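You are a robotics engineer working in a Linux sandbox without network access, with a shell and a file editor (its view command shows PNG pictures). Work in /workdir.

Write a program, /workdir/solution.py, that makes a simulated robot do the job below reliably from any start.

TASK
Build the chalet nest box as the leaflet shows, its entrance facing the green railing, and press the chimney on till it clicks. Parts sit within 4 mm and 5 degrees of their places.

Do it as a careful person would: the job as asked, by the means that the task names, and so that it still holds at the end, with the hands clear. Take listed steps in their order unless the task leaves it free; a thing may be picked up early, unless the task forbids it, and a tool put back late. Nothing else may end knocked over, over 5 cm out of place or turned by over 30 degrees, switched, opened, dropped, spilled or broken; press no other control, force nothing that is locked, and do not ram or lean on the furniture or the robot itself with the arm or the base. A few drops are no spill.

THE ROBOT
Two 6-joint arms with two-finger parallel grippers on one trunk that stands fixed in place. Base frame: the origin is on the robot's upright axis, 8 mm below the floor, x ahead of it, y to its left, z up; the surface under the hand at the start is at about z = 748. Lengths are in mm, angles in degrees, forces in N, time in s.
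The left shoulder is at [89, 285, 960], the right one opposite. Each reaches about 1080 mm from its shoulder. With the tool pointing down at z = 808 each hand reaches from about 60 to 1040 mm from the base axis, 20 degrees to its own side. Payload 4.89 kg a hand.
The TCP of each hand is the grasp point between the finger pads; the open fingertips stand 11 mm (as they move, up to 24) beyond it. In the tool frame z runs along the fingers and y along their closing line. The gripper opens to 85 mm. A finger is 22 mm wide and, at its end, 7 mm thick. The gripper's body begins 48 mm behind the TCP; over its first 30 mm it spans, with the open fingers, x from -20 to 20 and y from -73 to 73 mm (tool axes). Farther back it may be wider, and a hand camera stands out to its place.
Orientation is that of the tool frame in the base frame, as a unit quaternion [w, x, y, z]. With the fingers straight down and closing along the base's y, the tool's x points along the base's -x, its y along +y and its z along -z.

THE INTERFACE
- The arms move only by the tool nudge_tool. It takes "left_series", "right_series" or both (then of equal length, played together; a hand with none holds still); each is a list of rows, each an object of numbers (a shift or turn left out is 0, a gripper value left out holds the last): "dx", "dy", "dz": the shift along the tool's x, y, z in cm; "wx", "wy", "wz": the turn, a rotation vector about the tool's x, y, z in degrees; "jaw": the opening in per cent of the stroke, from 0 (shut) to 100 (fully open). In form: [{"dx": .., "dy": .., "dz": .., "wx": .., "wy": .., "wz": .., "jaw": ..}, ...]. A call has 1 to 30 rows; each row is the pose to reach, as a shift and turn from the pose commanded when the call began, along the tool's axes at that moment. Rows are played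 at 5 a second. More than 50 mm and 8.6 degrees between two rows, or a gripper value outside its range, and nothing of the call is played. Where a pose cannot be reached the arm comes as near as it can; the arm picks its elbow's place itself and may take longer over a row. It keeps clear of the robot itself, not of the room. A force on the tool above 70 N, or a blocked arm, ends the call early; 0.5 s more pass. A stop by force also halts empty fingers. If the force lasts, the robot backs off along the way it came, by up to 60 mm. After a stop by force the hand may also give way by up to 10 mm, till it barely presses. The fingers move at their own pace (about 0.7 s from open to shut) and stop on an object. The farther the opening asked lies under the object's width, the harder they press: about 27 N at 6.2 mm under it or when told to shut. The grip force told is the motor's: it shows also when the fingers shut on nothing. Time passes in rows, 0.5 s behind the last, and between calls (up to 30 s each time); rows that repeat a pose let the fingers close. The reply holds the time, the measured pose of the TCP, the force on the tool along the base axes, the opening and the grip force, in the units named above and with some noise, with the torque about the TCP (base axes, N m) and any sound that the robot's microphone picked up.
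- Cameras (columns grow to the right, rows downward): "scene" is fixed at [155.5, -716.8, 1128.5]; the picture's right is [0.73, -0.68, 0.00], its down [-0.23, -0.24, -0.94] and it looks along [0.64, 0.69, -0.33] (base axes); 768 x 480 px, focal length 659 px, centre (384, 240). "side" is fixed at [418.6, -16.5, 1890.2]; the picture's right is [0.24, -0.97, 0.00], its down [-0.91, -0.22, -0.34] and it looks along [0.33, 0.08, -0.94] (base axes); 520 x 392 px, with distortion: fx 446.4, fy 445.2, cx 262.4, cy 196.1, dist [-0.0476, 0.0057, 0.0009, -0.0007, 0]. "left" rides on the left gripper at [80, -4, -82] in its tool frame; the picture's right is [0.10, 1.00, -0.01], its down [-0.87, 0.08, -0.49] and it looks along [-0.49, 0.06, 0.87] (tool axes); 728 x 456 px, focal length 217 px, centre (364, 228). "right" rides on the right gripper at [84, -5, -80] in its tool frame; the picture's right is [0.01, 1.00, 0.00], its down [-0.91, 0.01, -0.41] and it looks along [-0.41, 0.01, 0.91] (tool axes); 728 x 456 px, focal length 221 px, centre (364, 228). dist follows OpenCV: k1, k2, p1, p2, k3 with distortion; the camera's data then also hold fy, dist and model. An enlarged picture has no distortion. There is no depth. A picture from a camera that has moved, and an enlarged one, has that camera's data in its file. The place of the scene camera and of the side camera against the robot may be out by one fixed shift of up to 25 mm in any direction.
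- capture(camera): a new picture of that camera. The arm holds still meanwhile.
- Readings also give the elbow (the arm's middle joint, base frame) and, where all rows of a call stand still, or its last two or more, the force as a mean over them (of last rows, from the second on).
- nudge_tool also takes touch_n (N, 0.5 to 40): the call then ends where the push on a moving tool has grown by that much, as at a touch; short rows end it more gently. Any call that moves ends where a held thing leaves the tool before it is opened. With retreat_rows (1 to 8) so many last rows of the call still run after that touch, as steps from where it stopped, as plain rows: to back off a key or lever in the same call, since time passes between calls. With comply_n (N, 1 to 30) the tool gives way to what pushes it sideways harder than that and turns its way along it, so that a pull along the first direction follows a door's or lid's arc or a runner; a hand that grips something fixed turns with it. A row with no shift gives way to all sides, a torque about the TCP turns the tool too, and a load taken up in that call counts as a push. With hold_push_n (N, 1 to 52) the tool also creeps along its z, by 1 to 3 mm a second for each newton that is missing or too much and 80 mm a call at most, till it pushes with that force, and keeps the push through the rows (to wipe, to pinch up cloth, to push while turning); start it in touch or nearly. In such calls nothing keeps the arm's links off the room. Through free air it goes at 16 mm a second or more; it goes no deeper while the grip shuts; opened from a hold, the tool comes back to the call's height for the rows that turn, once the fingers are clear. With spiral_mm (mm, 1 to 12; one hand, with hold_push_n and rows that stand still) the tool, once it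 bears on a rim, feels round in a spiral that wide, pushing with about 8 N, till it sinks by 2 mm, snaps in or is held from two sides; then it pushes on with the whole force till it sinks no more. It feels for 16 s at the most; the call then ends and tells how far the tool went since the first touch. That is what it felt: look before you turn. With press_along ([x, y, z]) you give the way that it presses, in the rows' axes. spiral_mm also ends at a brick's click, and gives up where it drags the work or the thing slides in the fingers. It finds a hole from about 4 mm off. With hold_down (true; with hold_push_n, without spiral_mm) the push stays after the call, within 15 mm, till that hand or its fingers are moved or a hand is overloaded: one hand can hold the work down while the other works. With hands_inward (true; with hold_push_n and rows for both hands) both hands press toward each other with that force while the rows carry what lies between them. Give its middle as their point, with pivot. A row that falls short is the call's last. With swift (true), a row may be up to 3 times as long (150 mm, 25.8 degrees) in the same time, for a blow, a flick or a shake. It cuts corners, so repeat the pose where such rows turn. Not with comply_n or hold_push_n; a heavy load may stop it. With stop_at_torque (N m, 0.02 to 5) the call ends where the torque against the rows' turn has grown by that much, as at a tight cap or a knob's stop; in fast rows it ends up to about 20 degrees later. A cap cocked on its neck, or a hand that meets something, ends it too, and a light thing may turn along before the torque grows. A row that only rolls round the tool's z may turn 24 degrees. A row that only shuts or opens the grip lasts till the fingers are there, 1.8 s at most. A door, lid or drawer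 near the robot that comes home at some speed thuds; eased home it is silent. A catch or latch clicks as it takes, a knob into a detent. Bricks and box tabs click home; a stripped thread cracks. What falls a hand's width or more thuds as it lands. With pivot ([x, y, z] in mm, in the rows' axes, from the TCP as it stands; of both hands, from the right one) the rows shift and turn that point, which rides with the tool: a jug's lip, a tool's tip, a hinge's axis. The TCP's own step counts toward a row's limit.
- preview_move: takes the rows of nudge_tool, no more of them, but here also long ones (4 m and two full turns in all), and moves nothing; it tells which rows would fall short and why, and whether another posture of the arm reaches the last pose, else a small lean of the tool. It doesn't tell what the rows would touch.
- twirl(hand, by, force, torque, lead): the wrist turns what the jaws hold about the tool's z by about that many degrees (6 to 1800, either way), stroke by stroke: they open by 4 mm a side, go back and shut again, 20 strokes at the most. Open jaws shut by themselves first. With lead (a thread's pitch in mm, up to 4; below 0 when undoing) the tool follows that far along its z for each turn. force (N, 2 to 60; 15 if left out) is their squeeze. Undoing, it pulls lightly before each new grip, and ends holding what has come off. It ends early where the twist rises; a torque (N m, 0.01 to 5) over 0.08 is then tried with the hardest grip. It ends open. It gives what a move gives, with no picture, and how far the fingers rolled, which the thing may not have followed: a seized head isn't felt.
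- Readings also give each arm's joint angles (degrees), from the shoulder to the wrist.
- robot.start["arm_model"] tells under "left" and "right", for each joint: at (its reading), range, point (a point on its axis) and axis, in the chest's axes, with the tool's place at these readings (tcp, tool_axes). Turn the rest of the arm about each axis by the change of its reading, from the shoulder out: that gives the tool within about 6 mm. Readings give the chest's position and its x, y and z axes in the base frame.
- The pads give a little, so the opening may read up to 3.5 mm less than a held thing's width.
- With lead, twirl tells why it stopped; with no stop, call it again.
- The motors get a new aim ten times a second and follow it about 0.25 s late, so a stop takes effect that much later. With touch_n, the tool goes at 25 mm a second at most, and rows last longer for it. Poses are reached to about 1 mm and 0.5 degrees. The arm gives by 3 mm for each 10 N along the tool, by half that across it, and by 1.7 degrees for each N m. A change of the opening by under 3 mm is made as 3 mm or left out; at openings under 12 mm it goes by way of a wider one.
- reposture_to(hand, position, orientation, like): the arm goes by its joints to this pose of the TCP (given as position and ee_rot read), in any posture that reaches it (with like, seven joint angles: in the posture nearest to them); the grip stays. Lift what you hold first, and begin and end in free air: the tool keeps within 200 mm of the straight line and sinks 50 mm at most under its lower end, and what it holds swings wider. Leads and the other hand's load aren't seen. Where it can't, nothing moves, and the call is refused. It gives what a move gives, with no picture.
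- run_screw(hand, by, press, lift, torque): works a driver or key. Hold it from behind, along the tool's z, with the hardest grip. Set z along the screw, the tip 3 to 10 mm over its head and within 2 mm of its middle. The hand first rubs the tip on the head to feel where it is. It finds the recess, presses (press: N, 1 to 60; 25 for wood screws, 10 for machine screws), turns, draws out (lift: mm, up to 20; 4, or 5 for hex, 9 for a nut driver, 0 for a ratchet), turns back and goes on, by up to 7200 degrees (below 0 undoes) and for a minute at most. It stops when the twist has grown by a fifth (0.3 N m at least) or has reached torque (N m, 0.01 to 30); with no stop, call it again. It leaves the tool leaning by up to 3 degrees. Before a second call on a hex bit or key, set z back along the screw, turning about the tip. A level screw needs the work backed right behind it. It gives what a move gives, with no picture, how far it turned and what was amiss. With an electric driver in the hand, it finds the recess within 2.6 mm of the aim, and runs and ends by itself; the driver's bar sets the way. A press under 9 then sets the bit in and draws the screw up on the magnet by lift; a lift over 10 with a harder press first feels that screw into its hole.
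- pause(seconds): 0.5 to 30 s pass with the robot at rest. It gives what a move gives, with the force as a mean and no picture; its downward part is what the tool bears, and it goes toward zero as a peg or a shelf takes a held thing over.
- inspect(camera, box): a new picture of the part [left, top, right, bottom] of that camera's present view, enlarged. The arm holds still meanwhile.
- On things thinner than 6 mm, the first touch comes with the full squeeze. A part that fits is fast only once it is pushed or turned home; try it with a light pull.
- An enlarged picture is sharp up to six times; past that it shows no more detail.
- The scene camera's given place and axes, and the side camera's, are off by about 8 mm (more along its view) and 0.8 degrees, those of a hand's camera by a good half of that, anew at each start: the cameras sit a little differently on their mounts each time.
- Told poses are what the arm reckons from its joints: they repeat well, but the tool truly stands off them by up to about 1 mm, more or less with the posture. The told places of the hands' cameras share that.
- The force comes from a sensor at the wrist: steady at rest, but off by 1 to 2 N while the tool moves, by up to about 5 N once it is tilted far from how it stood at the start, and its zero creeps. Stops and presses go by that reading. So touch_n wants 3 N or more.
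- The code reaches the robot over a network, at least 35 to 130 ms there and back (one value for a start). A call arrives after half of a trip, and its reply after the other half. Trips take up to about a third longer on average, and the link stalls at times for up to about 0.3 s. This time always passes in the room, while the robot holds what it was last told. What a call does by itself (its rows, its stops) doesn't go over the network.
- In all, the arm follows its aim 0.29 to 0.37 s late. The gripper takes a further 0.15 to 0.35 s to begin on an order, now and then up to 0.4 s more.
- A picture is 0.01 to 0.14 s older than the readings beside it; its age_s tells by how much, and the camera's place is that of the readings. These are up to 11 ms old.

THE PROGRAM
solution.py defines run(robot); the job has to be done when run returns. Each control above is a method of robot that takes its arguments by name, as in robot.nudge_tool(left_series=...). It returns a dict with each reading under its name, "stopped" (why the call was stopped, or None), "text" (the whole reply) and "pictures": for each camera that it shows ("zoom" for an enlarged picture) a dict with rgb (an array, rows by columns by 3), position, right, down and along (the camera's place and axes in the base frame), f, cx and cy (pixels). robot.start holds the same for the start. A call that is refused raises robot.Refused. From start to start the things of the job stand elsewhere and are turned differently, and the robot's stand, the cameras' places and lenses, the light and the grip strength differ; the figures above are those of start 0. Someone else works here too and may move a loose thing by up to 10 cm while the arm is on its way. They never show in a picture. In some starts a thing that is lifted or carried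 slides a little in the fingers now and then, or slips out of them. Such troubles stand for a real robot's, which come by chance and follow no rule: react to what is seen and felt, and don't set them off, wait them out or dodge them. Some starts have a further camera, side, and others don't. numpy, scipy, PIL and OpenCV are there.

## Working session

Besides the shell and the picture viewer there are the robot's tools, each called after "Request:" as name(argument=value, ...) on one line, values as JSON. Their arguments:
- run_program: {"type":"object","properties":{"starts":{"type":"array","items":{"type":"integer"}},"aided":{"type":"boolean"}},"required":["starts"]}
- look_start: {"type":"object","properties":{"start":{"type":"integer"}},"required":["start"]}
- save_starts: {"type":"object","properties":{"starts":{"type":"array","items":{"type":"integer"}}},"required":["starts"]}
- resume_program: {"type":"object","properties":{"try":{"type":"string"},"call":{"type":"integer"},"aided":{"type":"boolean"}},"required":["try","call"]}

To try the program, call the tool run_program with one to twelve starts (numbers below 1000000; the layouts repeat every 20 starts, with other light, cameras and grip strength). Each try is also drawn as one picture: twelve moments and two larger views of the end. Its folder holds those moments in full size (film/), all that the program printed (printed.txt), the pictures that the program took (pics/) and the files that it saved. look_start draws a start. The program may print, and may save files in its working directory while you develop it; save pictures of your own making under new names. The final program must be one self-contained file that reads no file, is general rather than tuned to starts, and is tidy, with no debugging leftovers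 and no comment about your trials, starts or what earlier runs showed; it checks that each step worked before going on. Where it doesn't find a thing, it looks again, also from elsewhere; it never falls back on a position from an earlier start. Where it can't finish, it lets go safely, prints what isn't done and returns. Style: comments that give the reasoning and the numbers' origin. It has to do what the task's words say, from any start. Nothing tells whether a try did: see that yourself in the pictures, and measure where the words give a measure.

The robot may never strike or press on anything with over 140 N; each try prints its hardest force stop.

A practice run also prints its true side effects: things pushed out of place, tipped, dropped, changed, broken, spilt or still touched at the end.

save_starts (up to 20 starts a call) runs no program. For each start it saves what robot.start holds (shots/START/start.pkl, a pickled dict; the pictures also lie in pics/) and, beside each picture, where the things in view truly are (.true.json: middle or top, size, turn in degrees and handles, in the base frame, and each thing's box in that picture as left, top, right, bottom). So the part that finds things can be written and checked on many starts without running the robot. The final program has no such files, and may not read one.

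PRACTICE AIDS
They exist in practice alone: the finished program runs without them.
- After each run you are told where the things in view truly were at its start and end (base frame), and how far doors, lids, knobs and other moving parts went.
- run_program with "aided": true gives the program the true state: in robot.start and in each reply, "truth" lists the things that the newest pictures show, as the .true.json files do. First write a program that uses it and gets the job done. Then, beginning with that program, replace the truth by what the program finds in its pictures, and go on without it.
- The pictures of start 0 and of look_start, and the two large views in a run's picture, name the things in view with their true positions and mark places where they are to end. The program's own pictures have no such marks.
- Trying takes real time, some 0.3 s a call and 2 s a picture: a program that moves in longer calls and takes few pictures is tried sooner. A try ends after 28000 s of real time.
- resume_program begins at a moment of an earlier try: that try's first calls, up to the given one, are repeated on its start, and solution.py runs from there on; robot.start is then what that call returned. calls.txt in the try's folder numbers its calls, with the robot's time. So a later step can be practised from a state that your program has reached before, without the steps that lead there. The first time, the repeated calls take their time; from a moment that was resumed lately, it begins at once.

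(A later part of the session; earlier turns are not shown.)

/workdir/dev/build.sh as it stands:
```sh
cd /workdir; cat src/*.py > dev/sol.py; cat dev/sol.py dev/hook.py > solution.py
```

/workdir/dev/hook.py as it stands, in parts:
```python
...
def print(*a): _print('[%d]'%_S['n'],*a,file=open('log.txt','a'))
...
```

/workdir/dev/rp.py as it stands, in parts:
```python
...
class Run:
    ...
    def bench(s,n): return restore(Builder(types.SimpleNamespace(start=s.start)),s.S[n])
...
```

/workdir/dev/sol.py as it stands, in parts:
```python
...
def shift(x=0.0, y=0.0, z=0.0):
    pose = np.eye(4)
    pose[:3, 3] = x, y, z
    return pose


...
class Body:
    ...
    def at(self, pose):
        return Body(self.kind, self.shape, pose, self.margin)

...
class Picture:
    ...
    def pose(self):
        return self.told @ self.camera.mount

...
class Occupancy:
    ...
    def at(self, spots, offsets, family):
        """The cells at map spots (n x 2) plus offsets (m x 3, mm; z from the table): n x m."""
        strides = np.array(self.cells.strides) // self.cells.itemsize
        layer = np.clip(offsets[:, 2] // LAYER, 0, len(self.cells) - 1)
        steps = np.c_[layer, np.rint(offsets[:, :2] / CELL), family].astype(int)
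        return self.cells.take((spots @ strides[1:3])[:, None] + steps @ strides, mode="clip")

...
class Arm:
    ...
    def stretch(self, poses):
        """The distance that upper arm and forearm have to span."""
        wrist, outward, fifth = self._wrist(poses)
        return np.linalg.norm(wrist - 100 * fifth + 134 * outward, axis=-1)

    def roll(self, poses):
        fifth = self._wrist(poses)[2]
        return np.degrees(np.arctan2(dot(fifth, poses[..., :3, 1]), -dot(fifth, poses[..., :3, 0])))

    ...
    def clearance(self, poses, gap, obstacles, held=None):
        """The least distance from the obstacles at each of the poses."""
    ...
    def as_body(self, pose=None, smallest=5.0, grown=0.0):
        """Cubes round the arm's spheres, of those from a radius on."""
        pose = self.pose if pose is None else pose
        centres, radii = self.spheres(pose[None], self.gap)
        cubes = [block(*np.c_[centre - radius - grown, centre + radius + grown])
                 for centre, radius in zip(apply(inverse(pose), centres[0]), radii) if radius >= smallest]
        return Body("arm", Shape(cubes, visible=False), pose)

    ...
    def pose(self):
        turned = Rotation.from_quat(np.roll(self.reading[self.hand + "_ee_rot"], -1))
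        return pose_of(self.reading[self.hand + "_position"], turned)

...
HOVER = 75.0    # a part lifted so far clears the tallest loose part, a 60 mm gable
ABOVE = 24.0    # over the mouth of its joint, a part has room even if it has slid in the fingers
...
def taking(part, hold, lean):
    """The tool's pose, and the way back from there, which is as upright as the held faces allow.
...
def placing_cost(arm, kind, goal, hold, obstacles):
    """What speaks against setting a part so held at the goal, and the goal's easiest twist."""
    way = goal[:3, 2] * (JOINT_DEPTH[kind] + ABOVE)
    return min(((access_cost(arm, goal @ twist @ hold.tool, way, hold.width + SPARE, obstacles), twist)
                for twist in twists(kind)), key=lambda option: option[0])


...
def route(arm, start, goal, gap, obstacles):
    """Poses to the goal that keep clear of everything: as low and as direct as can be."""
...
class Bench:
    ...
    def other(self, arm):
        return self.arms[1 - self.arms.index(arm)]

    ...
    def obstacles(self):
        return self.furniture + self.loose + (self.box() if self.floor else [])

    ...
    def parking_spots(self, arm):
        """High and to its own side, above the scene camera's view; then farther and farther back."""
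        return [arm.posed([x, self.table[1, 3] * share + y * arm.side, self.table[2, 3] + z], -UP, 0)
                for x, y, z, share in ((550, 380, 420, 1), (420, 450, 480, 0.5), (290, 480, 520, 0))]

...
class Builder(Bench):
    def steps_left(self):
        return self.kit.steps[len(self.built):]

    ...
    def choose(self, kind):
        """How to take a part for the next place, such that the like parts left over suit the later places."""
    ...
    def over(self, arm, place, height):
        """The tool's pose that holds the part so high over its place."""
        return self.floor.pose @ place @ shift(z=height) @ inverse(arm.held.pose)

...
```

```bash
cd /workdir && cat src/80_job.py; cat dev/hook.py dev/rp.py dev/ed.py dev/sm.py dev/resume.py
```

```text
# ======================================================================================
# Building
# ======================================================================================

TOUCH = 4.0    # N: just over the 2 N by which the force of a moving tool may be off


class Builder(Bench):
    def steps_left(self):
        return self.kit.steps[len(self.built):]

    # ---- taking a part ----

    def plan(self, part, goal=None):
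        return plan_transfer(self.arms, self.kit, part, goal, without(self.obstacles(), part))

    def later_cost(self, part, place):
        """How hard the part will be to bring to that place, once the box has grown up to it."""
        before = itertools.takewhile(lambda step: step[1] is not place, self.kit.steps)
        box = [self.floor] + [self.kit.body(kind, self.floor.pose @ pose) for kind, pose in before]
        return plan_transfer(self.arms, self.kit, part, self.floor.pose @ place, self.furniture + box).cost

    def choose(self, kind):
        """How to take a part for the next place, such that the like parts left over suit the later places."""
        if kind in self.missing():
            self.take_stock(self.look_over_table((-400, -130, 130, 420)))
        parts = [part for part in self.loose if part.kind == kind]
        if not parts:
            raise Trouble(f"no {kind} is to be seen")
        place, *later = [place for one, place in self.steps_left() if one == kind]
        parts = [part for part in parts if self.over_floor(part.middle)] or parts    # these are in the way
        plans = [self.plan(part, self.floor.pose @ place) for part in parts]
        # Where no single hold serves, the part has to be passed on or set down in between.
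        for i, part in enumerate(parts):
            if plans[i].arm is None:
                plan = self.plan(part)
                plans[i] = plan._replace(cost=plan.cost + NO_WAY)
        costs = [[2 * plan.cost for plan in plans]]    # what is hard now may be easy once its neighbours are gone
        costs += [[self.later_cost(part, one) for part in parts] for one in later[:len(parts) - 1]]
        return plans[linear_sum_assignment(costs)[1][0]]

    def get_at(self, part):
        """No finger has room at this part: take its nearest neighbour away, or else push it out."""
        outline = apply(part.pose, part.shape.edge)
        for neighbour in sorted(without(self.loose, part), key=lambda one: one.distance(outline).min())[:3]:
            rest = without(without(self.obstacles(), part), neighbour)
            if plan_transfer(self.arms, self.kit, part, None, rest).arm and self.plan(neighbour).arm:
                return self.pick(self.plan(neighbour))
        _, arm, tool, stroke = plan_shove(self.arms, self.kit, part, self.table, without(self.obstacles(), part))
        if arm is None:
            raise Trouble(f"no hand can get at the {part.kind}", part.middle)
        self.travel(arm, shift(z=HOVER) @ tool)
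        arm.grip(0)
        if not arm.go(tool, step=5, touch_n=TOUCH + 1):
            arm.go(shift(*stroke) @ tool, step=5, touch_n=TOUCH + 1)
            arm.move(shift(*-8 * unit(stroke)) @ arm.aim)
        arm.move(shift(z=HOVER) @ arm.aim)
        self.loose.remove(part)
        raise Trouble(f"the {part.kind} had to be pushed free", part.middle + stroke / 2)

    def sight(self, arm, part):
        """Refit the part in a picture from close by.  Whether it is still there."""
        pictures, others = [self.look(arm)], without(self.standing(), part) + self.box()
        seen = fit(part, pictures, others, [1.5, 1.5, 0.3, 0.01, 0.01, 0.7], (3, 3, 0, 0, 0, 0))
        score, best = likeliest(self.kit, seen, pictures, others)
        if score > SURE and best is seen:
            part.pose = seen.pose
        return part.pose is seen.pose

    def shut_on(self, arm, part, tool, hold):
        """Shut the fingers, which stand at about that pose.  Whether they have the part."""
        arm.grip(0)
        if abs(arm.gap - hold.width) < 4:
            # The pads square the part; what the arm missed its aim by remains in the other directions.
            miss = as_six(inverse(arm.pose) @ tool) * [1, 0, 1, 0, 1, 0]
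            arm.held = part.at(motion(miss) @ inverse(hold.tool))
        return arm.held is not None

    def pick(self, plan):
        """Take the part up.  It may be moved while the hand is on its way, so look twice on the way down."""
        arm, part = plan.arm, plan.part
        tool, way = taking(part, plan.hold, plan.lean)
        self.travel(arm, shift(*HOVER * way) @ tool, plan.gap)
        there = self.sight(arm, part)
        if there:
            arm.move(shift(*38 * way) @ taking(part, plan.hold, plan.lean)[0])
            there = self.sight(arm, part)
            tool, way = taking(part, plan.hold, plan.lean)
        there = there and not arm.go(tool, step=5, touch_n=TOUCH + 1) and self.shut_on(arm, part, tool, plan.hold)
        self.loose.remove(part)
        if not there:
            arm.grip(plan.gap)
        arm.move(shift(*HOVER * way) @ tool, step=25)
        if not there:
            raise Trouble(f"the {part.kind} was not to be had where it had been", part.middle)

    def let_go(self, arm, way):
        part, arm.held = arm.load(), None
        arm.grip(min(arm.gap + SPARE, STROKE))
        arm.move(shift(*way) @ arm.aim, step=15)
        return part

    def hand_over(self, giver):
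        """Pass a part that is held by its edges to the other hand, which takes it by its faces."""
        taker = self.other(giver)
        # Between the shoulders, well inside the table's edge, and as low as there is room: it might slip.
        for height, y in itertools.product((130, 200, 270, 340), (0, 100, -100, 200, -200)):
            spot = np.array([self.table[0, 3] - 250, y, self.table[2, 3] + height])
            cost, pose, hold = plan_handover(giver, taker, self.kit, spot, self.obstacles())
            if cost < NO_WAY and min(body.distance([spot])[0] for body in self.box()) > 110:
                break
        else:
            raise Trouble(f"the hands cannot pass the {giver.held.kind}")
        self.travel(giver, pose)
        part = giver.load()
        if not self.fly(taker, part.pose @ shift(z=HOVER) @ hold.tool, hold.width + 2 * SPARE):
            raise Trouble(f"the {taker.hand} hand finds no way to the other one")
        pictures = [self.look(arm) for arm in self.arms]
        part.pose = fit_motion([part], pictures, [], giver.pose @ shift(z=12), [5, 1, 5, 1, 4, 1],
                               (8, 0, 5, 0, 6, 0)) @ part.pose
        tool = part.pose @ hold.tool
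        if taker.go(tool, step=5, touch_n=2 * TOUCH) or not self.shut_on(taker, part, tool, hold):
            taker.grip(hold.width + 2 * SPARE)
            taker.move(part.pose @ shift(z=HOVER) @ hold.tool)
            raise Trouble(f"the {taker.hand} hand missed the {part.kind}")
        self.let_go(giver, -HOVER * giver.aim[:3, 2])
        return taker

    def set_aside(self, arm):
        """Put the held part on a free spot, as near as can be to where both hands reach well."""
        part, obstacles = arm.held, self.obstacles()
        spots = apply(self.table, lattice(range(-330, 151, 40), range(-520, 521, 40), [0]))
        spots = sorted(spots, key=lambda spot: np.linalg.norm(spot[:2] - [520, 0]))
        # It is stood upright if the hold allows that.
        rests = [resting(part.shape, turn(*roll)) for roll in ((0, 0), (90, 0), (-90, 0), (0, 90), (0, -90))]
        rests = [rest for rest in rests if tilt(rest @ inverse(part.pose)) > 120]
        for rest, spot, yaw in itertools.product(rests, spots, range(0, 360, 30)):
            there = part.at(shift(*spot) @ turn(z=yaw) @ rest)
            outline, tool = apply(there.pose, part.shape.edge), there.pose @ inverse(part.pose)
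            # It keeps a finger's room from the other parts, and a hand's from the box.
            if (on_table(self.table, outline) and self.floor.distance(outline).min() > 60
                    and all(body.distance(outline).min() > 28 for body in self.standing())
                    and access_cost(arm, shift(z=5) @ tool, HOVER * UP, arm.gap + SPARE, obstacles) < 40):
                self.travel(arm, shift(z=HOVER) @ tool)
                self.measure(arm, 10)
                arm.go(shift(z=-6) @ there.pose @ inverse(arm.held.pose), step=5, touch_n=2 * TOUCH)
                self.let_go(arm, HOVER * UP)
                self.loose.append(there)
                return
        raise Trouble(f"there is no free spot for the {part.kind}")

    # ---- setting it in ----

    def side_view(self, point, others):
        """The scene camera's picture of the box and a point, laid true on the box."""
        side = self.watch((point + self.floor.middle) / 2, max(210, np.linalg.norm(point - self.floor.middle) / 2 + 130))
        self.anchor(side, self.box(), others, [3, 3, 6, 0.2, 0.2, 0.2], (3, 3, 0, 0, 0, 0))
        return side

    def measure(self, arm, slid):
        """Find the box, and the part in the fingers, in the same pictures: camera errors cancel."""
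        part, close = arm.load(), self.look(arm)
        others = self.standing() + [Body(part.kind, part.shape, part.pose, margin=2)]
        if self.over_floor(part.middle) and not self.follow_box([close], others):
            raise Trouble("the box is not where it was", self.floor.middle)
        side = self.side_view(part.middle, others)
        # Between the pads a part can only slide in their plane and turn about the closing line.
        others = self.standing() + self.box()
        part.pose = fit_motion([part], [close, side], others, arm.pose @ shift(z=12), [5, 0.5, 5, 0.03, 4, 0.03],
                               (slid, 0, slid, 0, slid, 0)) @ part.pose
        # The side view has told its height and pitch.  Its place over the joint shows best from above.
        moved = fit_motion([part], [close], others, part.pose, [3, 0.5, 1.5, 0.01, 0.01, 0.01], (3, 0, 0, 0, 0, 0))
        part.pose = part.pose @ shift(*(inverse(part.pose) @ moved @ part.pose)[:2, 3])
        seen = support(part, [close, side], others) > SURE
        if seen:
            arm.held.pose = inverse(arm.pose) @ part.pose
        return seen

    def over(self, arm, place, height):
        """The tool's pose that holds the part so high over its place."""
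        return self.floor.pose @ place @ shift(z=height) @ inverse(arm.held.pose)

    def offset(self, arm, place):
        return as_six(inverse(self.floor.pose @ place) @ arm.load().pose)

    def lower(self, arm, place, span):
        """Lower the part until it bears, and tell which of its two ends do."""
        force, moment = arm.force, arm.moment
        axes = (self.floor.pose @ place)[:3, :3]
        for _ in range(6):
            arm.go(self.over(arm, place, -3), step=3, touch_n=TOUCH)
            # The arm gives 3 mm for 10 N, and 10 N take a part over the rounded lip of a notch.
            arm.play([self.over(arm, place, self.offset(arm, place)[2] - 3.5)] * 3)
            push = (arm.force - force) @ axes[:, 2]
            if push > TOUCH or self.offset(arm, place)[2] < -2:
                break
        hand = inverse(arm.held.pose)[0, 3]
        bearing = hand - (arm.moment - moment) @ axes[:, 1] / max(push, TOUCH)
        return np.array([bearing < (hand + span) / 2, bearing > (hand - span) / 2]) | (span == 0)

    def seat(self, arm, place):
        """Lower the held part into its joint; where it lands on the rim, lift it and aim anew.

        Sliding it about on the rim would only drag the light parts under it along.
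        """
        kind = arm.held.kind
        depth, span = JOINT_DEPTH[kind] * self.kit.scale, JOINT_SPAN[kind] * self.kit.scale
        self.travel(arm, self.over(arm, place, depth + ABOVE))
        self.park(self.other(arm))
        if not (self.measure(arm, 10) or self.measure(arm, 25)):
            return False
        mouths, aim = Mouths(span), np.zeros(3)
        for _ in range(10):
            aside = place @ shift(*aim[:2]) @ turn(z=aim[2])
            if arm.go(self.over(arm, aside, depth + 6), step=5, touch_n=2 * TOUCH):
                arm.move(self.over(arm, place, depth + HOVER))
                raise Trouble(f"something lies on the place of the {kind}", self.floor.middle)
            self.measure(arm, 4)
            arm.move(self.over(arm, aside, depth + 2.5), step=10)
            caught = self.lower(arm, aside, span)
            # The shallowest rim is 6 mm high.  The chimney may stop at its catch, half way down.
            if self.offset(arm, place)[2] < (7 if kind == "chimney" else 2.2 if caught.all() else 1):
                arm.move(self.over(arm, aside, self.offset(arm, place)[2]))
                return True
            aim = mouths.next_aim(self.offset(arm, place)[[0, 1, 5]], caught)
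            arm.move(self.over(arm, aside, depth + 6), step=10)
        return False

    def confirm(self, kind, place, pictures):
        """Whether the part is to be seen at its place.  It counts as built if it also sits right."""
        self.follow_box(pictures, self.standing() + [self.kit.body(kind, self.floor.pose @ place)])
        part, others = self.kit.body(kind, self.floor.pose @ place), self.standing() + self.box()
        pictures = pictures + [self.side_view(part.middle, self.standing() + [part])]
        seen = max((fit(part.at(part.pose @ shift(z=rise)), pictures, others, [3, 3, 3, 0.3, 3, 2], (2, 2, 7, 0, 7, 0))
                    for rise in (0, 14)), key=lambda body: support(body, pictures, others))
        if support(seen, pictures, others) < 1.5 * SURE:    # an empty place has edges and wood round it, too
            return False
        # A part that rests on a rim is 6 mm or more too high at one end.  The chimney is yet to be pressed on.
        if (np.abs(as_six(inverse(part.pose) @ seen.pose)) < [3.5, 3.5, 9 if kind == "chimney" else 3, 5, 2.3, 5]).all():
            self.built.append(self.kit.body(kind, place))
        else:
            self.loose.append(seen)
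        return True

    def press_chimney(self, clicks):
        """Press on the cap with shut fingers, harder each time, until the catch has clicked."""
        top = apply(self.box()[-1].pose, self.built[-1].shape.high * UP)
        _, arm, tool = min(pokes(self.arms, top + 10 * UP, self.obstacles()), key=lambda option: option[0])
        tool = shift(z=-10) @ tool
        self.travel(arm, shift(z=30) @ tool)
        arm.grip(0)
        arm.go(shift(z=-3) @ tool, step=3, touch_n=TOUCH)
        for force in (20, 35, 52, 52):    # push fits take 5 to 45 N
            arm.play([arm.aim] * 15, hold_push_n=force, press_along=(-tool[2, :3]).tolist())
            arm.aim = arm.pose
            if self.clicks() > clicks:
                break
        arm.move(shift(z=50) @ tool, step=10)
        return self.clicks() > clicks

    def clicks(self):
        return sum(arm.clicks for arm in self.arms)

    # ---- the job ----

    def advance(self, kind, place):
        """Do what brings the next part nearer to its place."""
        if not self.loads(*self.arms):
            plan = self.choose(kind)
            if plan.arm:
                self.pick(plan)
            else:
                self.get_at(plan.part)
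        arm = next(arm for arm in self.arms if arm.held)
        if abs(arm.held.pose[1, 2]) > 0.5:    # the fingers are on its foot and top
            arm = self.hand_over(arm)
        if arm.held.kind == kind and not any(self.over_floor(part.middle) for part in self.loose):
            hold = Hold(0, inverse(arm.held.pose), arm.gap - 2)
            cost, twist = placing_cost(arm, kind, self.floor.pose @ place, hold, self.obstacles())
            if cost < NO_WAY and self.seat(arm, place @ twist):
                self.let_go(arm, (self.floor.pose @ place)[:3, 2] * (JOINT_DEPTH[kind] + ABOVE))
                if not self.confirm(kind, place, [self.look(arm)]):
                    raise Trouble(f"the {kind} is not to be seen at its place", self.floor.middle)
                return
        self.set_aside(arm)

    def look_again(self, spot, kind, place):
        """See how things stand round a spot after trouble there."""
        pictures = self.look_round(np.r_[spot[:2], self.table[2, 3]])
        if self.over_floor(spot) and kind in self.missing():    # it may have fallen into its place
            self.confirm(kind, place, pictures)
        self.take_stock(pictures)

    def build(self):
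        self.survey()
        for number, (kind, place) in enumerate(self.kit.steps):
            clicks, spot = self.clicks(), None
            for _ in range(16):
                try:
                    if spot is None:
                        self.advance(kind, place)
                    else:
                        self.look_again(spot, kind, place)
                    spot = None
                except Trouble as trouble:
                    print(f"{trouble}; going on from there")
                    spot = trouble.spot
                if len(self.built) > number:
                    break
            else:
                raise Trouble(f"the {kind} could not be set in")
        if not self.press_chimney(clicks):
            raise Trouble("the chimney has not clicked")
        for arm in self.arms:
            self.park(arm)


def run(robot):
    builder = Builder(robot)
    try:
        builder.build()
        print("The nest box is built.")
    except (Trouble, robot.Refused) as trouble:
        print("not finished:", trouble)


# ---- dev hooks ----
import time as _t, pickle as _pk, sys as _sys
np.set_printoptions(suppress=True,precision=1,linewidth=200)
_S={'n':0,'pics':[],'log':[]}
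def _wrap(cls,name,after=None,before=None):
    f=getattr(cls,name)
    def g(self,*a,**k):
        b=before(self,*a,**k) if before else None
        r=f(self,*a,**k)
        if after: after(self,r,b,*a,**k)
        return r
    setattr(cls,name,g)
def _bl(B): return [(b.kind,b.pose.copy()) for b in B]
def _state(B):
    return dict(n=_S['n'],mount=[c.mount for c in [a.camera for a in B.arms]+[B.scene_camera]],grey=[c.grey for c in [a.camera for a in B.arms]+[B.scene_camera]],scale=B.kit and B.kit.scale,table=B.table,floor=B.floor and B.floor.pose,loose=_bl(B.loose),built=_bl(B.built),leaflet=B.furniture and B.furniture[0].pose,
      held=[a.held and _bl([a.held])[0] for a in B.arms],aim=[a.aim for a in B.arms],reading=[{k:v for k,v in a.reading.items() if k.startswith(a.hand)} for a in B.arms])
def _pic(B,r,b,*a,**k):
    s=_state(B); s['cam']=([a.camera for a in B.arms]+[B.scene_camera]).index(r.camera); s['by']=_sys._getframe(2).f_code.co_name; _pk.dump(s,open('states.pkl','ab'))
_wrap(Bench,'look',_pic); _wrap(Bench,'watch',_pic)
_print=print
def print(*a): _print('[%d]'%_S['n'],*a,file=open('log.txt','a'))
def _sv(B,r,b):
    print('survey scale %.3f'%B.kit.scale,'table',as_six(B.table)[[0,1,2,5]],'leaflet',as_six(inverse(B.table)@B.furniture[0].pose)[[0,1,5]],'missing',B.missing(),[as_six(c.mount) for c in [a.camera for a in B.arms]+[B.scene_camera]],'cpu %.0f'%_t.process_time())
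_wrap(Bench,'survey',_sv)
_wrap(Bench,'take_stock',lambda B,r,b,*a,**k: print('stock: missing',B.missing(),'new',[(p.kind,p.middle,p.pose[2,2].round(1)) for p in B.loose if p not in b],'gone',[(p.kind,p.middle) for p in b if p not in B.loose]),lambda B,*a,**k:list(B.loose))
_wrap(Builder,'pick',lambda B,r,b,p,*a:print('  picked d',as_six(inverse(b)@p.part.pose),'gap',p.arm.gap,'sup %.2f'%_S['sup']),lambda B,p,*a:(print('PICK',p.part.kind,p.part.middle,p.arm.hand,'cost %.0f pitch %.0f lean %d gap %.0f'%(p.cost,np.degrees(np.arcsin(p.hold.tool[2,0])),p.lean,p.gap),p.hold.tool[:3,3]),p.part.pose)[1])
_wrap(Builder,'measure',lambda B,r,b,arm,*a:print('  meas floor',as_six(inverse(b[0])@B.floor.pose)[[0,1,2,5]],'held',as_six(inverse(b[1])@arm.held.pose),'sup %.2f'%_S['sup'],'box',_S.get('box')),lambda B,arm,*a:(B.floor.pose,arm.held.pose))
_wrap(Bench,'follow_box',lambda B,r,b,*a:_S.update(box='%.2f'%np.mean(_S['log'])),lambda B,*a:_S['log'].clear())
_wrap(Builder,'sight',lambda B,r,b,*a:print('  sight',r,*['%.2f'%x for x in _S['log']]),lambda B,*a:_S['log'].clear())
_wrap(Builder,'lower',lambda B,r,b,arm,place,span:print('  down',B.offset(arm,place),'aim',min([as_six(inverse(B.steps_left()[0][1]@t)@place)[[0,1,5]] for t in twists(arm.held.kind)],key=lambda s:abs(s[2])),'F',arm.force,r))
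_wrap(Builder,'confirm',lambda B,r,b,kind,place,*a:print('  confirm %.2f'%_S['sup'],as_six(inverse(B.floor.pose@place)@_S['body'].pose),'box',_S['box'],'' if len(B.built)>b else 'NOT BUILT'),lambda B,*a:len(B.built))
for _n in ('hand_over','set_aside','press_chimney','get_at'): _wrap(Builder,_n,None,lambda B,*a,_n=_n:print(_n.upper()))
def _pl(A,r,b,*a,**k):
    x=[l for l in A.reading['text'].split('\n') if not l.startswith(('left','right','chest','t:')) and 'as much as was asked' not in l]
    if x: print('  !!',x)
_wrap(Arm,'play',_pl)
_support=joint_support
def joint_support(*a,**k):
    _S['sup']=_support(*a,**k); _S['body']=a[0][0]; _S['log'].append(_S['sup']); return _S['sup']
class _R:
    def __init__(s,r): s.r=r; s.start=r.start; s.Refused=r.Refused
    def __getattr__(s,n):
        def f(**k): _S['n']+=1; return getattr(s.r,n)(**k)
        return f
_run=run
def run(robot): _run(_R(robot)); print('END cpu %.0f'%_t.process_time())

from data import *
import pickle,types
np.set_printoptions(suppress=True,precision=1,linewidth=200)
def states(d):
    f=open(d+'/states.pkl','rb'); S={}
    while True:
        try: s=pickle.load(f); S[s['n']]=s
        except EOFError: return S
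def restore(B,s):
    for c,m,g in zip([a.camera for a in B.arms]+[B.scene_camera],s['mount'],s['grey']): c.mount=m; c.grey=g
    for a,aim,r in zip(B.arms,s['aim'],s['reading']): a.aim=aim; a.reading=r
    if s['table'] is not None: B.table=s['table']; B.furniture=find_furniture([],B.table); B.furniture[0].pose=s['leaflet']
    if s['scale']:
        B.kit=Kit(s['scale']); B.floor=B.kit.body('floor',s['floor']); B.loose=[B.kit.body(*b) for b in s['loose']]; B.built=[B.kit.body(*min(B.kit.steps,key=lambda st:np.abs(st[1]-b[1]).sum())) for b in s['built']]
        for a,h in zip(B.arms,s['held']): a.held=h and B.kit.body(*h)
    return B
class Run:
    def __init__(s,d):
        s.d=d if '/' in d else 'runs/'+d.replace('_','_start'); s.S=states(s.d); s.n=int(s.d.split('start')[1].split('_')[0]); s.start=pickle.load(open(f'shots/{s.n%20}/start.pkl','rb'))
    def bench(s,n): return restore(Builder(types.SimpleNamespace(start=s.start)),s.S[n])
    def pic(s,n,B):
        st=s.S[n]; A=[Arm(B.robot,h) for h in HANDS]
        for a,r in zip(A,st['reading']): a.reading=r
        scr=[a.gripper() for a in A]+([a.as_body(smallest=25) for a in A] if st['cam']==2 else [])
        return Picture(raw(sorted(glob.glob(f'{s.d}/pics/*_zoom.png'),key=lambda f:int(os.path.basename(f).split('_')[0]))[sorted(s.S).index(n)-len(s.S)]),([a.camera for a in B.arms]+[B.scene_camera])[st['cam']],scr)
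    def show(s,n,B=None,plain=False):
        B=B or s.bench(n); p=s.pic(n,B)
        if plain: p.screens=[]
        im=draw(p,[] if plain or not B.kit else B.standing()+B.box()+[a.held.at(a.pose@a.held.pose) for a in B.arms if a.held]); cv2.putText(im,f'{s.n}:{n} '+s.S[n]['by'],(3,14),0,.5,(0,255,255)); return im
def sheet(ims,n=2,k=1,f='v/a.jpg'):
    ims=[cv2.resize(i,(int(728*k),int(456*k)),interpolation=cv2.INTER_AREA if k<1 else cv2.INTER_CUBIC) for i in ims]; ims+=[ims[0]*0]*(-len(ims)%n)
    cv2.imwrite(f,np.vstack([np.hstack(ims[i:i+n]) for i in range(0,len(ims),n)]),[1,92])
if __name__=='__main__':
    ims=[]
    for a in sys.argv[1:]:
        if '_' in a: R=Run(a); continue
        n=int(a.rstrip('p')); ims.append(R.show(min(R.S,key=lambda k:abs(k-n)),plain=a[-1]=='p'))
    sheet(ims,*((2,1) if len(ims)<5 else (3,.75)))
def replay(R,n):
    """bench at picture call n whose look/watch give the recorded pictures in turn"""
    B=R.bench(n); q=[k for k in sorted(R.S) if k>=n]
    B.look=lambda *a,**k:R.pic(q.pop(0),B); B.watch=B.look; return B
def sub(f,*pairs):
    f='/workdir/src/'+f; s=open(f).read()
    for a,b in zip(pairs[::2],pairs[1::2]):
        if isinstance(a,tuple):
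            i=s.index(a[0]); j=len(s) if a[1] is None else s.index(a[1],i); s=s[:i]+b+s[j:]
        else:
            assert s.count(a)==1,(s.count(a),a); s=s.replace(a,b)
    open(f,'w').write(s)
import sys,glob,re,numpy as np
for d in sorted([x for a in sys.argv[1:] for x in glob.glob('runs/'+(a.replace('_','_start') if '_' in a else a+'_*'))],key=lambda d:(d[5:8],int(d.split('start')[1]))):
    try: L=open(d+'/log.txt').read().split('\n')
    except OSError: print(d,'no log'); continue
    g=lambda p:[float(m) for l in L for m in re.findall(p,l)] or [9]
    print('==',d[5:],'scale',g(r'scale (\S+)')[0],'min sight %.2f meas %.2f box %.2f conf %.2f'%(min(g(r'sight True (\S+)')),min(g(r'meas.*sup (\S+)')),min(g(r'box (0\S+)')),min(g(r'confirm (\S+)'))),'downs',sum(' down [' in l for l in L),'maxcost %d'%max(g(r'cost (\d+)')),'snap'*sum('snap' in l for l in L),'BUILT'*any('is built' in l for l in L))
    last=''; O=[]
    for l in L:
        l=re.sub(r' +',' ',l).replace('array','').replace('np.float64','').replace('; going on from there','').replace('[ ','[').replace('(','').replace(')','').replace("'",'')
        if 'PICK' in l:
            l=last=l.split(' gap')[0].replace(' pitch -0','').replace(' lean 0','')
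            if float(re.search(r'cost (\d+)',l)[1])<200: continue
        elif ' down [' in l:
            z=float(l.split('down [')[1].split()[2])
            if z<2.2: continue
            if O and ' rim ' in O[-1] and not last: O[-1]+=' %.0f'%z; continue
            l=l.split()[0]+' '+' '.join(last.split()[2:4])+' rim %.0f'%z; last=''
        elif not l or re.search(r'sight True|picked d|meas floor|survey.*missing \[\]|PRESS_CH|END cpu|is built|heard: snap\]',l) or ('confirm' in l and 'NOT' not in l): continue
        if last and last!=l: O.append(last)
        last=''
        if not O or O[-1].split()[1:]!=l.split()[1:]: O.append(l[:200])
    for l in O if len(O)<24 else O[:18]+['...']+O[-4:]: print('  ',l)
# python dev/resume.py 008_3 83 exp/foo.py  -> solution.py that restores the state at that picture call and runs foo's go(B)
import os; os.system('sh /workdir/dev/build.sh')
from rp import *
import base64,inspect,zlib
R=Run(sys.argv[1]); n=int(sys.argv[2])
st={k:v for k,v in R.start.items() if k!='pictures'}
st['pictures']={c:dict(raw(f'{R.d}/pics/000_{c}.png')) for c in ('left','right','scene')}
for p in st['pictures'].values(): p['rgb']=p['rgb']*0
blob=base64.b64encode(zlib.compress(pickle.dumps((st,R.S[n]))))
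open('solution.py','a').write(f'''
import base64,zlib
{inspect.getsource(restore)}
{open(sys.argv[3]).read()}
def run(robot):
    st,s=_pk.loads(zlib.decompress(base64.b64decode({blob!r})))
    r=_R(robot); r.start=st; _S['n']={n}
    go(restore(Builder(r),s))
''')
```

```bash
cd /workdir && sh dev/build.sh; grep -H "slipped" runs/01[4-8]_*/log.txt | sed 's/; going.*//; s/runs.//; s/.log.txt//' ; python dev/sm.py 018_4 018_11 | cut -c1-170; cat dev/data.py dev/t_plan.py dev/t_det.py dev/t_find.py
```

```text
014_start3:[44] the long log slipped out of the fingers; trying again
014_start3:[146] the short log slipped out of the fingers; trying again
018_start11:[301] the long log slipped out of the fingers
018_start14:[66] the long log slipped out of the fingers
018_start14:[554] the roof board slipped out of the fingers
018_start2:[172] the short log slipped out of the fingers
018_start2:[362] the roof board slipped out of the fingers
018_start3:[345] the roof board slipped out of the fingers
018_start4:[150] the long log slipped out of the fingers
018_start4:[308] the plain gable slipped out of the fingers
== 018_start4 scale 1.028 min sight 0.68 meas 0.62 box 0.52 conf 0.71 downs 16 maxcost 1036  
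   [121] PICK long log [697.6 290. 757.4] left cost 18
   [143] confirm 0.76 [-1.8 0.3 -3.2 -0. 2. -0.2] box 0.65 NOT BUILT
   [143] PICK long log [535.5 14. 823. ] left cost 27
   [150] the long log slipped out of the fingers
   [160] stock: missing [] new [] gone []
   [179] long log rim 11
   [301] PICK plain gable [478.3 -270.2 767.7] right cost 16
   [308] the plain gable slipped out of the fingers
   [316] stock: missing [] new [plain gable, [488.5, -242.9, 743.3], 0.0] gone []
   [316] PICK plain gable [488.5 -242.9 743.3] right cost 1036 pitch 0
   [323] HAND_OVER
   [331] SET_ASIDE
   [378] ridge beam rim 8 5
   [399] PICK roof board [582.3 -432.2 748.3] right cost 30
   [407] the right hand finds no free way
   [407] not finished: the roof board could not be set in
== 018_start11 scale 1.045 min sight 0.72 meas 0.64 box 0.45 conf 0.69 downs 15 maxcost 102  
   [36] survey scale 1.045 table [705. 53.6 745.3 8.2] leaflet [201. 7.5 0.6] missing [long log, entrance gable] [[-2.2, -3.4, 5.9, 0.2, 0.4, -0.2], [-0.5, -0.1, -1.1, -0
   [53] stock: missing [] new [entrance gable, [839.4, -162.8, 776.3], 1.0, long log, [1079.4, -539.5, 764.8], 1.0] gone []
   [228] PICK long log [1079.4 -539.5 764.8] right cost 82 pitch -24
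   [230] sight False 0.00 0.03 0.04
   [232] the long log was not to be had where it had been
   [242] stock: missing [] new [long log, [693.9, -456.5, 772.7], 1.0] gone []
   [242] PICK long log [693.9 -456.5 772.7] right cost 30
   [245] sight False 0.00 0.29 0.17
   [247] the long log was not to be had where it had been
   [255] stock: missing [long log] new [] gone []
   [272] stock: missing [] new [long log, [660.1, 229.7, 764.3], 1.0] gone []
   [293] PICK long log [792.3 -199.1 764.3] right cost 48
   [301] the long log slipped out of the fingers
   [310] stock: missing [] new [long log, [791.8, -199.4, 764. ], 1.0] gone []
   [394] ridge beam rim 8
   [428] PICK roof board [616.9 536.7 755.4] left cost 102 pitch 45
   [436] the left hand finds no free way
   [436] not finished: the roof board could not be set in
import sys; sys.path.insert(0,'/workdir/dev')
import json,glob,os
from sol import *
import sol
from truth import truth
def raw(f):
    d=json.load(open(f[:-4]+'.json')); d['rgb']=cv2.imread(f)[...,::-1].copy(); return d
def make_kit(s): return Kit(s).shapes
def true_bodies(T,kit,s):
    B=[]
    for t in T:
        n=t['name']; yaw=t['yaw']+(-90 if n in('nest box floor',) else 90 if n=='roof board' else 0); n=n.replace('nest box ','')
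        sh=kit[n]; B.append(Body(n,sh,shift(*t['centre'][:2],t['foot_top_z'][0])@turn(z=yaw)@shift(-sh.middle[0],0,0)))
    return B
def true_scale(T):
    N={'nest box floor':[190,230],'long log':[180],'short log':[150],'ridge beam':[200]}
    return np.mean([t['size'][i]/v for t in {t['name']:t for t in T}.values() if t['name'] in N for i,v in enumerate(N[t['name']])])
def draw(p,B,k=1,hues=None):
    im=cv2.resize(np.clip(p.rgb[...,::-1],0,255).astype(np.uint8),None,fx=k,fy=k,interpolation=cv2.INTER_CUBIC)
    for b in B:
        i,pts,o,ol=b.shape.contour(apply(inverse(b.pose),p.eye)); pts=apply(b.pose,pts); s=p.shows(pts,[c for c in B if c is not b])
        for uv,l in zip(p.project(pts[s])[0],ol[s]): cv2.circle(im,tuple(((uv+.5)*k*16-8).astype(int).tolist()),12,(255,255,0) if l else (255,0,255),-1,cv2.LINE_AA,4)
    for g in p.screens:
        for pr in g.shape.prisms:
            uv,d=p.project(apply(g.pose,pr.corners))
            if d.min()>5: cv2.polylines(im,[cv2.convexHull((uv*k).astype(np.int32))],True,(0,200,0))
    return im
RUNS=['runs/004_start19']+sorted(glob.glob('runs/005_start*'))
def load_run(d):
    n=int(d.split('start')[1]); cams={h:Camera() for h in HANDS}; P=[]
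    st={}
    for h in HANDS:
        import pickle
        p=Picture(raw(f"{d}/pics/000_{h}.png"),cams[h]); pos=pickle.load(open(f'shots/{n%20}/start.pkl','rb'))[h+'_position']
        if n>19: q=json.load(open(f'{d}/pics/00{5 if h=="left" else 6}_{h}.json'))['position']; q0=json.load(open(f'{d}/pics/00{2 if h=="left" else 3}_{h}.json'))['position']; sg=SIDE[h]; oy=sg*(q[0]-700); ox=sg*(q[1]-q0[1]+oy); pos=p.told[:3,3]+[ox,-oy,1090-q0[2]]
        st[h]=inverse(p.told)@shift(*pos)@turn(y=180)
    g=gripper_shape(85); nz=0
    for f in sorted(glob.glob(d+'/pics/*.png')):
        b=os.path.basename(f)[:-4]; i,c=b.split('_')
        if i=='000' or c=='scene': continue
        z=c=='zoom'
        if z: c=HANDS[nz//5]; nz+=1
        p=Picture(raw(f),cams[c]); p.screens=[Body('hand',g,p.told@st[c],2.5)]; p.hand=c; p.name=b; P.append(p)
    return n,cams,P
def load_cal(d):
    import pickle
    n,cams,P=load_run(d); c=pickle.load(open('dev/cal0.pkl','rb'))[d]
    for h in HANDS: cams[h].mount=c['mount'][h]; cams[h].grey=c['grey'][h]
    return n,cams,P
from data import *
import pickle,time,types
for n in map(int,sys.argv[1:]):
    T=truth(n); s=true_scale(T); kit=Kit(s); B=true_bodies(T,kit.shapes,s); fl=[b for b in B if b.kind=='floor'][0]; B.remove(fl)
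    rb=types.SimpleNamespace(start=pickle.load(open(f'shots/{n}/start.pkl','rb'))); arms=[Arm(rb,h) for h in HANDS]
    fixed=[fl,Body('table',Shape([block((0,2000),(-2000,2000),(0,fl.pose[2,3]))],visible=False),np.eye(4))]; o=[]; t=time.time()
    if os.path.exists(f'dev/w{n}.pkl'): fixed+=find_furniture([],pickle.load(open(f'dev/w{n}.pkl','rb'))['table'])
    for kind,place in kit.steps[:-1]:
        parts=[b for b in B if b.kind==kind]; p=plan_transfer(arms,kit,parts,fl.pose@place,fixed+B)
        if p is None: o.append(kind+' NONE'); B.remove(parts[0])
        else:
            B.remove(p.part); pitch=np.degrees(np.arcsin(p.hold.tool[2,0]))
            if p.hold.cost or p.lean: o.append('%s %s c%d p%d l%d h%d'%(kind[:2],p.arm.hand[0],p.cost,round(pitch),p.lean,p.hold.cost-abs(pitch)*(1+abs(pitch)/60)+.5))
        fixed.append(kit.body(kind,fl.pose@place))
    print(n,'%.0fs'%(time.time()-t),o,flush=True)
from rp import *
import time
def survey_pics(R):
    ns=[n for n in sorted(R.S) if not R.S[n]['scale']]
    first=min(n for n in R.S if R.S[n]['scale'])
    B=R.bench(first); return B,[R.pic(n,B) for n in ns]
if __name__=='__main__':
  for a in sys.argv[1:]:
    R=Run(a); B,P=survey_pics(R); kit=B.kit
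    T=true_bodies([t for t in truth(R.n%20) if t['name'].replace('nest box ','') in kit.shapes],kit.shapes,1)
    occ=Occupancy(P,B.table,B.furniture[:1])
    print(a,'missing',B.missing())
    for kind in ('plain gable',):
        sh=kit.shapes[kind]; C=occ.candidates(sh,resting(sh),20)
        for t in T:
            if 'gable' not in t.kind: continue
            t.pose[2,3]=B.table[2,3]
            oth=without(T,t)+B.furniture[:1]
            v=best_pictures(P,t,4); tf=fit(t,v,oth,ON_TABLE,(3,3,0,0,0,2))
            print(' ',t.kind,t.middle,'true sup %.2f %.2f'%(support(tf,v,B.furniture[:1]+B.box()),support(tf,v,oth)),'shade',ring_shade(tf,best_pictures(P,tf,10),oth,kit.scale),'ncand',len(C))
            for i,c in enumerate(C):
                d=as_six(inverse(t.pose)@c)
                if np.abs(d[:2]).max()<40:
                    b=fit(kit.body(kind,c),v,B.furniture[:1]+B.box(),ON_TABLE,(8,4,0,0,0,400/sh.radius)); print('    cand',i,d[[0,1,5]],'->',as_six(inverse(t.pose)@b.pose)[[0,1,5]],'%.2f'%support(b,v,B.furniture[:1]+B.box()))
from t_det import *
for a in sys.argv[1:]:
    R=Run(a); B,P=survey_pics(R); kit=B.kit; t0=time.time()
    T=true_bodies([t for t in truth(R.n%20) if t['name'].replace('nest box ','') in kit.shapes],kit.shapes,1)
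    F=find_parts(P,Occupancy(P,B.table,B.furniture[:1]),kit,[k for k,_ in kit.steps],[B.floor]+B.furniture[:1])
    S=[support(f,best_pictures(P,f,4),without(F,f)+[B.floor]) for f in F]
    print(a,len(F),'min sup %.2f %s'%(min(S),F[np.argmin(S)].kind),'wrong',[(f.kind,f.middle) for f in F if f.kind!='chimney' and not any(t.kind==f.kind and np.linalg.norm((t.middle-f.middle)[:2])<5 and (f.kind!='roof board' or t.pose[:3,0]@f.pose[:3,0]>.99) for t in T)],'%.0fs'%(time.time()-t0))
```

```bash
cd /workdir && cat > dev/t_route.py <<'EOF'
from rp import *
for a,n,i in (('018_4',407,1),('018_11',436,0)):
    R=Run(a); B=R.bench(max(R.S)); kind,place=B.steps_left()[0]
    plan=B.choose(kind); arm=plan.arm; tool,way=taking(plan.part,plan.hold,plan.lean)
    arm.aim=shift(*HOVER*way)@tool; arm.held=plan.part.at(inverse(plan.hold.tool)); B.loose.remove(plan.part)
    cost,tw=placing_cost(arm,kind,B.floor.pose@place,plan.hold,B.obstacles()); goal=B.over(arm,place@tw,10+ABOVE)
    obs=B.obstacles()+[B.other(arm).as_body()]
    print(a,arm.hand,'start',arm.aim[:3,3],arm.aim[:3,2],arm.roll(arm.aim),arm.stretch(arm.aim),'goal',goal[:3,3],goal[:3,2],arm.roll(goal),arm.stretch(goal),'other',B.other(arm).aim[:3,3])
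    for nm,p in (('start',arm.aim),('goal',goal),('park',B.parking_spots(arm)[0])):
        for dz in (0,20,60,120,200):
            q=(shift(z=dz)@p)[None]; c=[(round(arm.clearance(q,14,[o],arm.held)[0],1),o.kind) for o in obs]; print('  ',nm,dz,min(c),'%.0f'%arm.stretch(q)[0])
    print(route(arm,arm.aim,goal,14,obs) is None,route(arm,arm.aim,B.parking_spots(arm)[0],14,obs) is None,route(arm,B.parking_spots(arm)[0],goal,14,obs) is None)
EOF
python dev/t_route.py
```

```text
018_4 right start [ 585.8 -436.5  846.7] [-0. -0. -1.] -52.51952805744754 428.60383924825345 goal [693.5 -13.2 943.9] [-0.6  0.1 -0.8] -66.64709855903679 799.2882128222108 other [ 550.1  391.5 1157.1]
   start 0 (np.float64(60.0), 'arm') 429
   start 20 (np.float64(60.0), 'arm') 435
   start 60 (np.float64(60.0), 'arm') 450
   start 120 (np.float64(60.0), 'arm') 479
   start 200 (np.float64(60.0), 'arm') 525
   goal 0 (np.float64(23.3), 'ridge beam') 799
   goal 20 (np.float64(25.3), 'ridge beam') 805
   goal 60 (np.float64(48.2), 'entrance gable') 819
   goal 120 (np.float64(60.0), 'arm') 842
   goal 200 (np.float64(60.0), 'arm') 879
   park 0 (np.float64(60.0), 'arm') 577
   park 20 (np.float64(60.0), 'arm') 592
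   park 60 (np.float64(60.0), 'arm') 624
   park 120 (np.float64(60.0), 'arm') 673
   park 200 (np.float64(60.0), 'arm') 740
True False True
018_11 left start [625.9 529.  854.3] [-0.7  0.1 -0.7] 18.496070605621743 666.7187978633842 goal [835.4  79.2 954.8] [-0.3 -0.8 -0.6] -101.06558144963202 787.47926624867 other [ 550.  -326.4 1165.3]
   start 0 (np.float64(34.9), 'wall and rail') 667
   start 20 (np.float64(34.9), 'wall and rail') 671
   start 60 (np.float64(34.9), 'wall and rail') 681
   start 120 (np.float64(34.9), 'wall and rail') 700
   start 200 (np.float64(34.9), 'wall and rail') 733
   goal 0 (np.float64(23.3), 'ridge beam') 787
   goal 20 (np.float64(25.4), 'ridge beam') 792
   goal 60 (np.float64(48.0), 'entrance gable') 803
   goal 120 (np.float64(60.0), 'arm') 823
   goal 200 (np.float64(60.0), 'arm') 856
   park 0 (np.float64(60.0), 'arm') 581
   park 20 (np.float64(60.0), 'arm') 597
   park 60 (np.float64(60.0), 'arm') 629
   park 120 (np.float64(60.0), 'arm') 678
   park 200 (np.float64(60.0), 'arm') 746
True False False
```

```bash
cd /workdir && for s in 11:301 14:66 14:554 2:172 2:362 3:345 4:150 4:308; do d=runs/018_start${s%:*}; n=${s#*:}; grep -B2 "^\[$n\] the" $d/log.txt | grep -v picked| grep -v "going on" | grep -v sight | cut -c1-200; grep -A1 "^\[$n\] the" $d/log.txt | tail -1 | cut -c1-180; done; ls runs/018_start4; sed -n 306,310p runs/018_start4/calls.txt | cut -c1-200
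```

```text
[310] stock: missing [] new [('long log', array([ 791.8, -199.4,  764. ]), np.float64(1.0))] gone []
[75]   confirm 0.16 [ 3.6 -1.2 -7.2  0.  -3.7 -0. ] box 0.54 NOT BUILT
[562] stock: missing [] new [('roof board', array([797.9, 485.4, 757.4]), np.float64(1.0))] gone []
[180] stock: missing [] new [('short log', array([1070.4,  270.6,  759. ]), np.float64(1.0))] gone []
[370] stock: missing [] new [('roof board', array([ 662.7, -256.9,  751. ]), np.float64(1.0))] gone []
[353] stock: missing [] new [('roof board', array([504.6, 598. , 757.1]), np.float64(1.0))] gone []
[160]   confirm 0.77 [ 0.4  0.8 -0.5 -0.1 -0.  -0. ] box 0.60 
[316] stock: missing [] new [('plain gable', array([ 488.5, -242.9,  743.3]), np.float64(0.0))] gone []
calls.txt
film
film.png
log.txt
pics
printed.txt
solution.py
states.pkl
306 410.2 s nudge_tool
307 411.8 s nudge_tool
308 413.3 s nudge_tool
309 416.0 s nudge_tool
310 416.1 s inspect
```

```bash
cd /workdir && awk -F'[][]' '$2>=410 && $2<=470' runs/018_start3/log.txt | cut -c1-170 | sed 's/  */ /g' | head -24; python dev/rp.py 018_3 423 424 423p 424p
```

```text
[410] stock: missing [] new [('chimney', array([1049.5, -79.5, 763.9]), np.float64(1.0))] gone []
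[410] PICK chimney [1049.5 -79.5 763.9] right cost 114 pitch -45 lean 0 gap 42 [ 0. 9.4 43.1]
[413] sight True 0.71
[415] sight True 0.59
[418] picked d [-0.1 -0.1 -0.1 -0. -0. -0. ] gap 29.9 sup 0.59
[421] meas floor [1.9 1.4 1.2 0.2] held [-0.1 -1.4 0.3 -1.3 0. 0. ] sup 0.70 box 0.68
[424] meas floor [ 1.8 -0.4 0.3 -0. ] held [ 0.2 0.7 -0.2 -0.3 -0. -0. ] sup 0.63 box 0.61
[427] down [ 0. -0.3 10.8 -0.6 0. -0.3] aim [0. 0. 0.] F [ 2.8 -2.9 8.2] [ True True]
[431] meas floor [-1. 0.1 -0. 0. ] held [-0.1 0. 0.3 0.1 -0. 0. ] sup 0.59 box 0.61
[434] down [ 0. -0.5 11.2 -0.4 -0.2 0.1] aim [0.4 0.8 0. ] F [ 3.3 -1.8 8.3] [ True True]
[438] meas floor [ 0.7 0. 0. -0.1] held [ 0.3 -0.5 0. -0. -0. -0. ] sup 0.60 box 0.64
[441] down [ 0.3 0.2 11.1 -0.4 -0.2 0.2] aim [-1.2 0.4 0. ] F [ 3. -2. 8.2] [ True True]
[445] meas floor [ 0.3 -0.1 0.1 -0. ] held [-0.3 0.3 -0. 0.2 0. 0. ] sup 0.58 box 0.61
[448] down [ 0.3 0.1 11. -0.1 0. -0.2] aim [-0. -2. 0.] F [ 3.2 -2.2 7. ] [ True True]
[452] meas floor [-0.2 0.2 -0.1 0. ] held [ 0. -0.4 -0.1 -0.2 -0. 0. ] sup 0.63 box 0.61
[455] down [ 0.1 -0.4 11.1 -0.4 0. -0.3] aim [0.4 2. 0. ] F [ 3.1 -2.2 7.1] [ True True]
[459] meas floor [ 0.1 -0.3 0.2 -0.1] held [ 0. 0.2 0.1 0.1 -0. 0. ] sup 0.60 box 0.61
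[462] down [-0.1 0.1 11.1 -0.3 -0. -0. ] aim [-1.6 -0.8 0. ] F [ 1.9 -0.9 8.6] [ True True]
[466] meas floor [ 0.1 0.2 -0.2 0.1] held [ 0.2 0.3 -0.3 -0. -0. -0. ] sup 0.61 box 0.62
[469] down [ 0. -0.1 10.9 -0.3 0.1 0.2] aim [ 1.6 -0.4 0. ] F [ 3.3 -1.5 7.3] [ True True]
```

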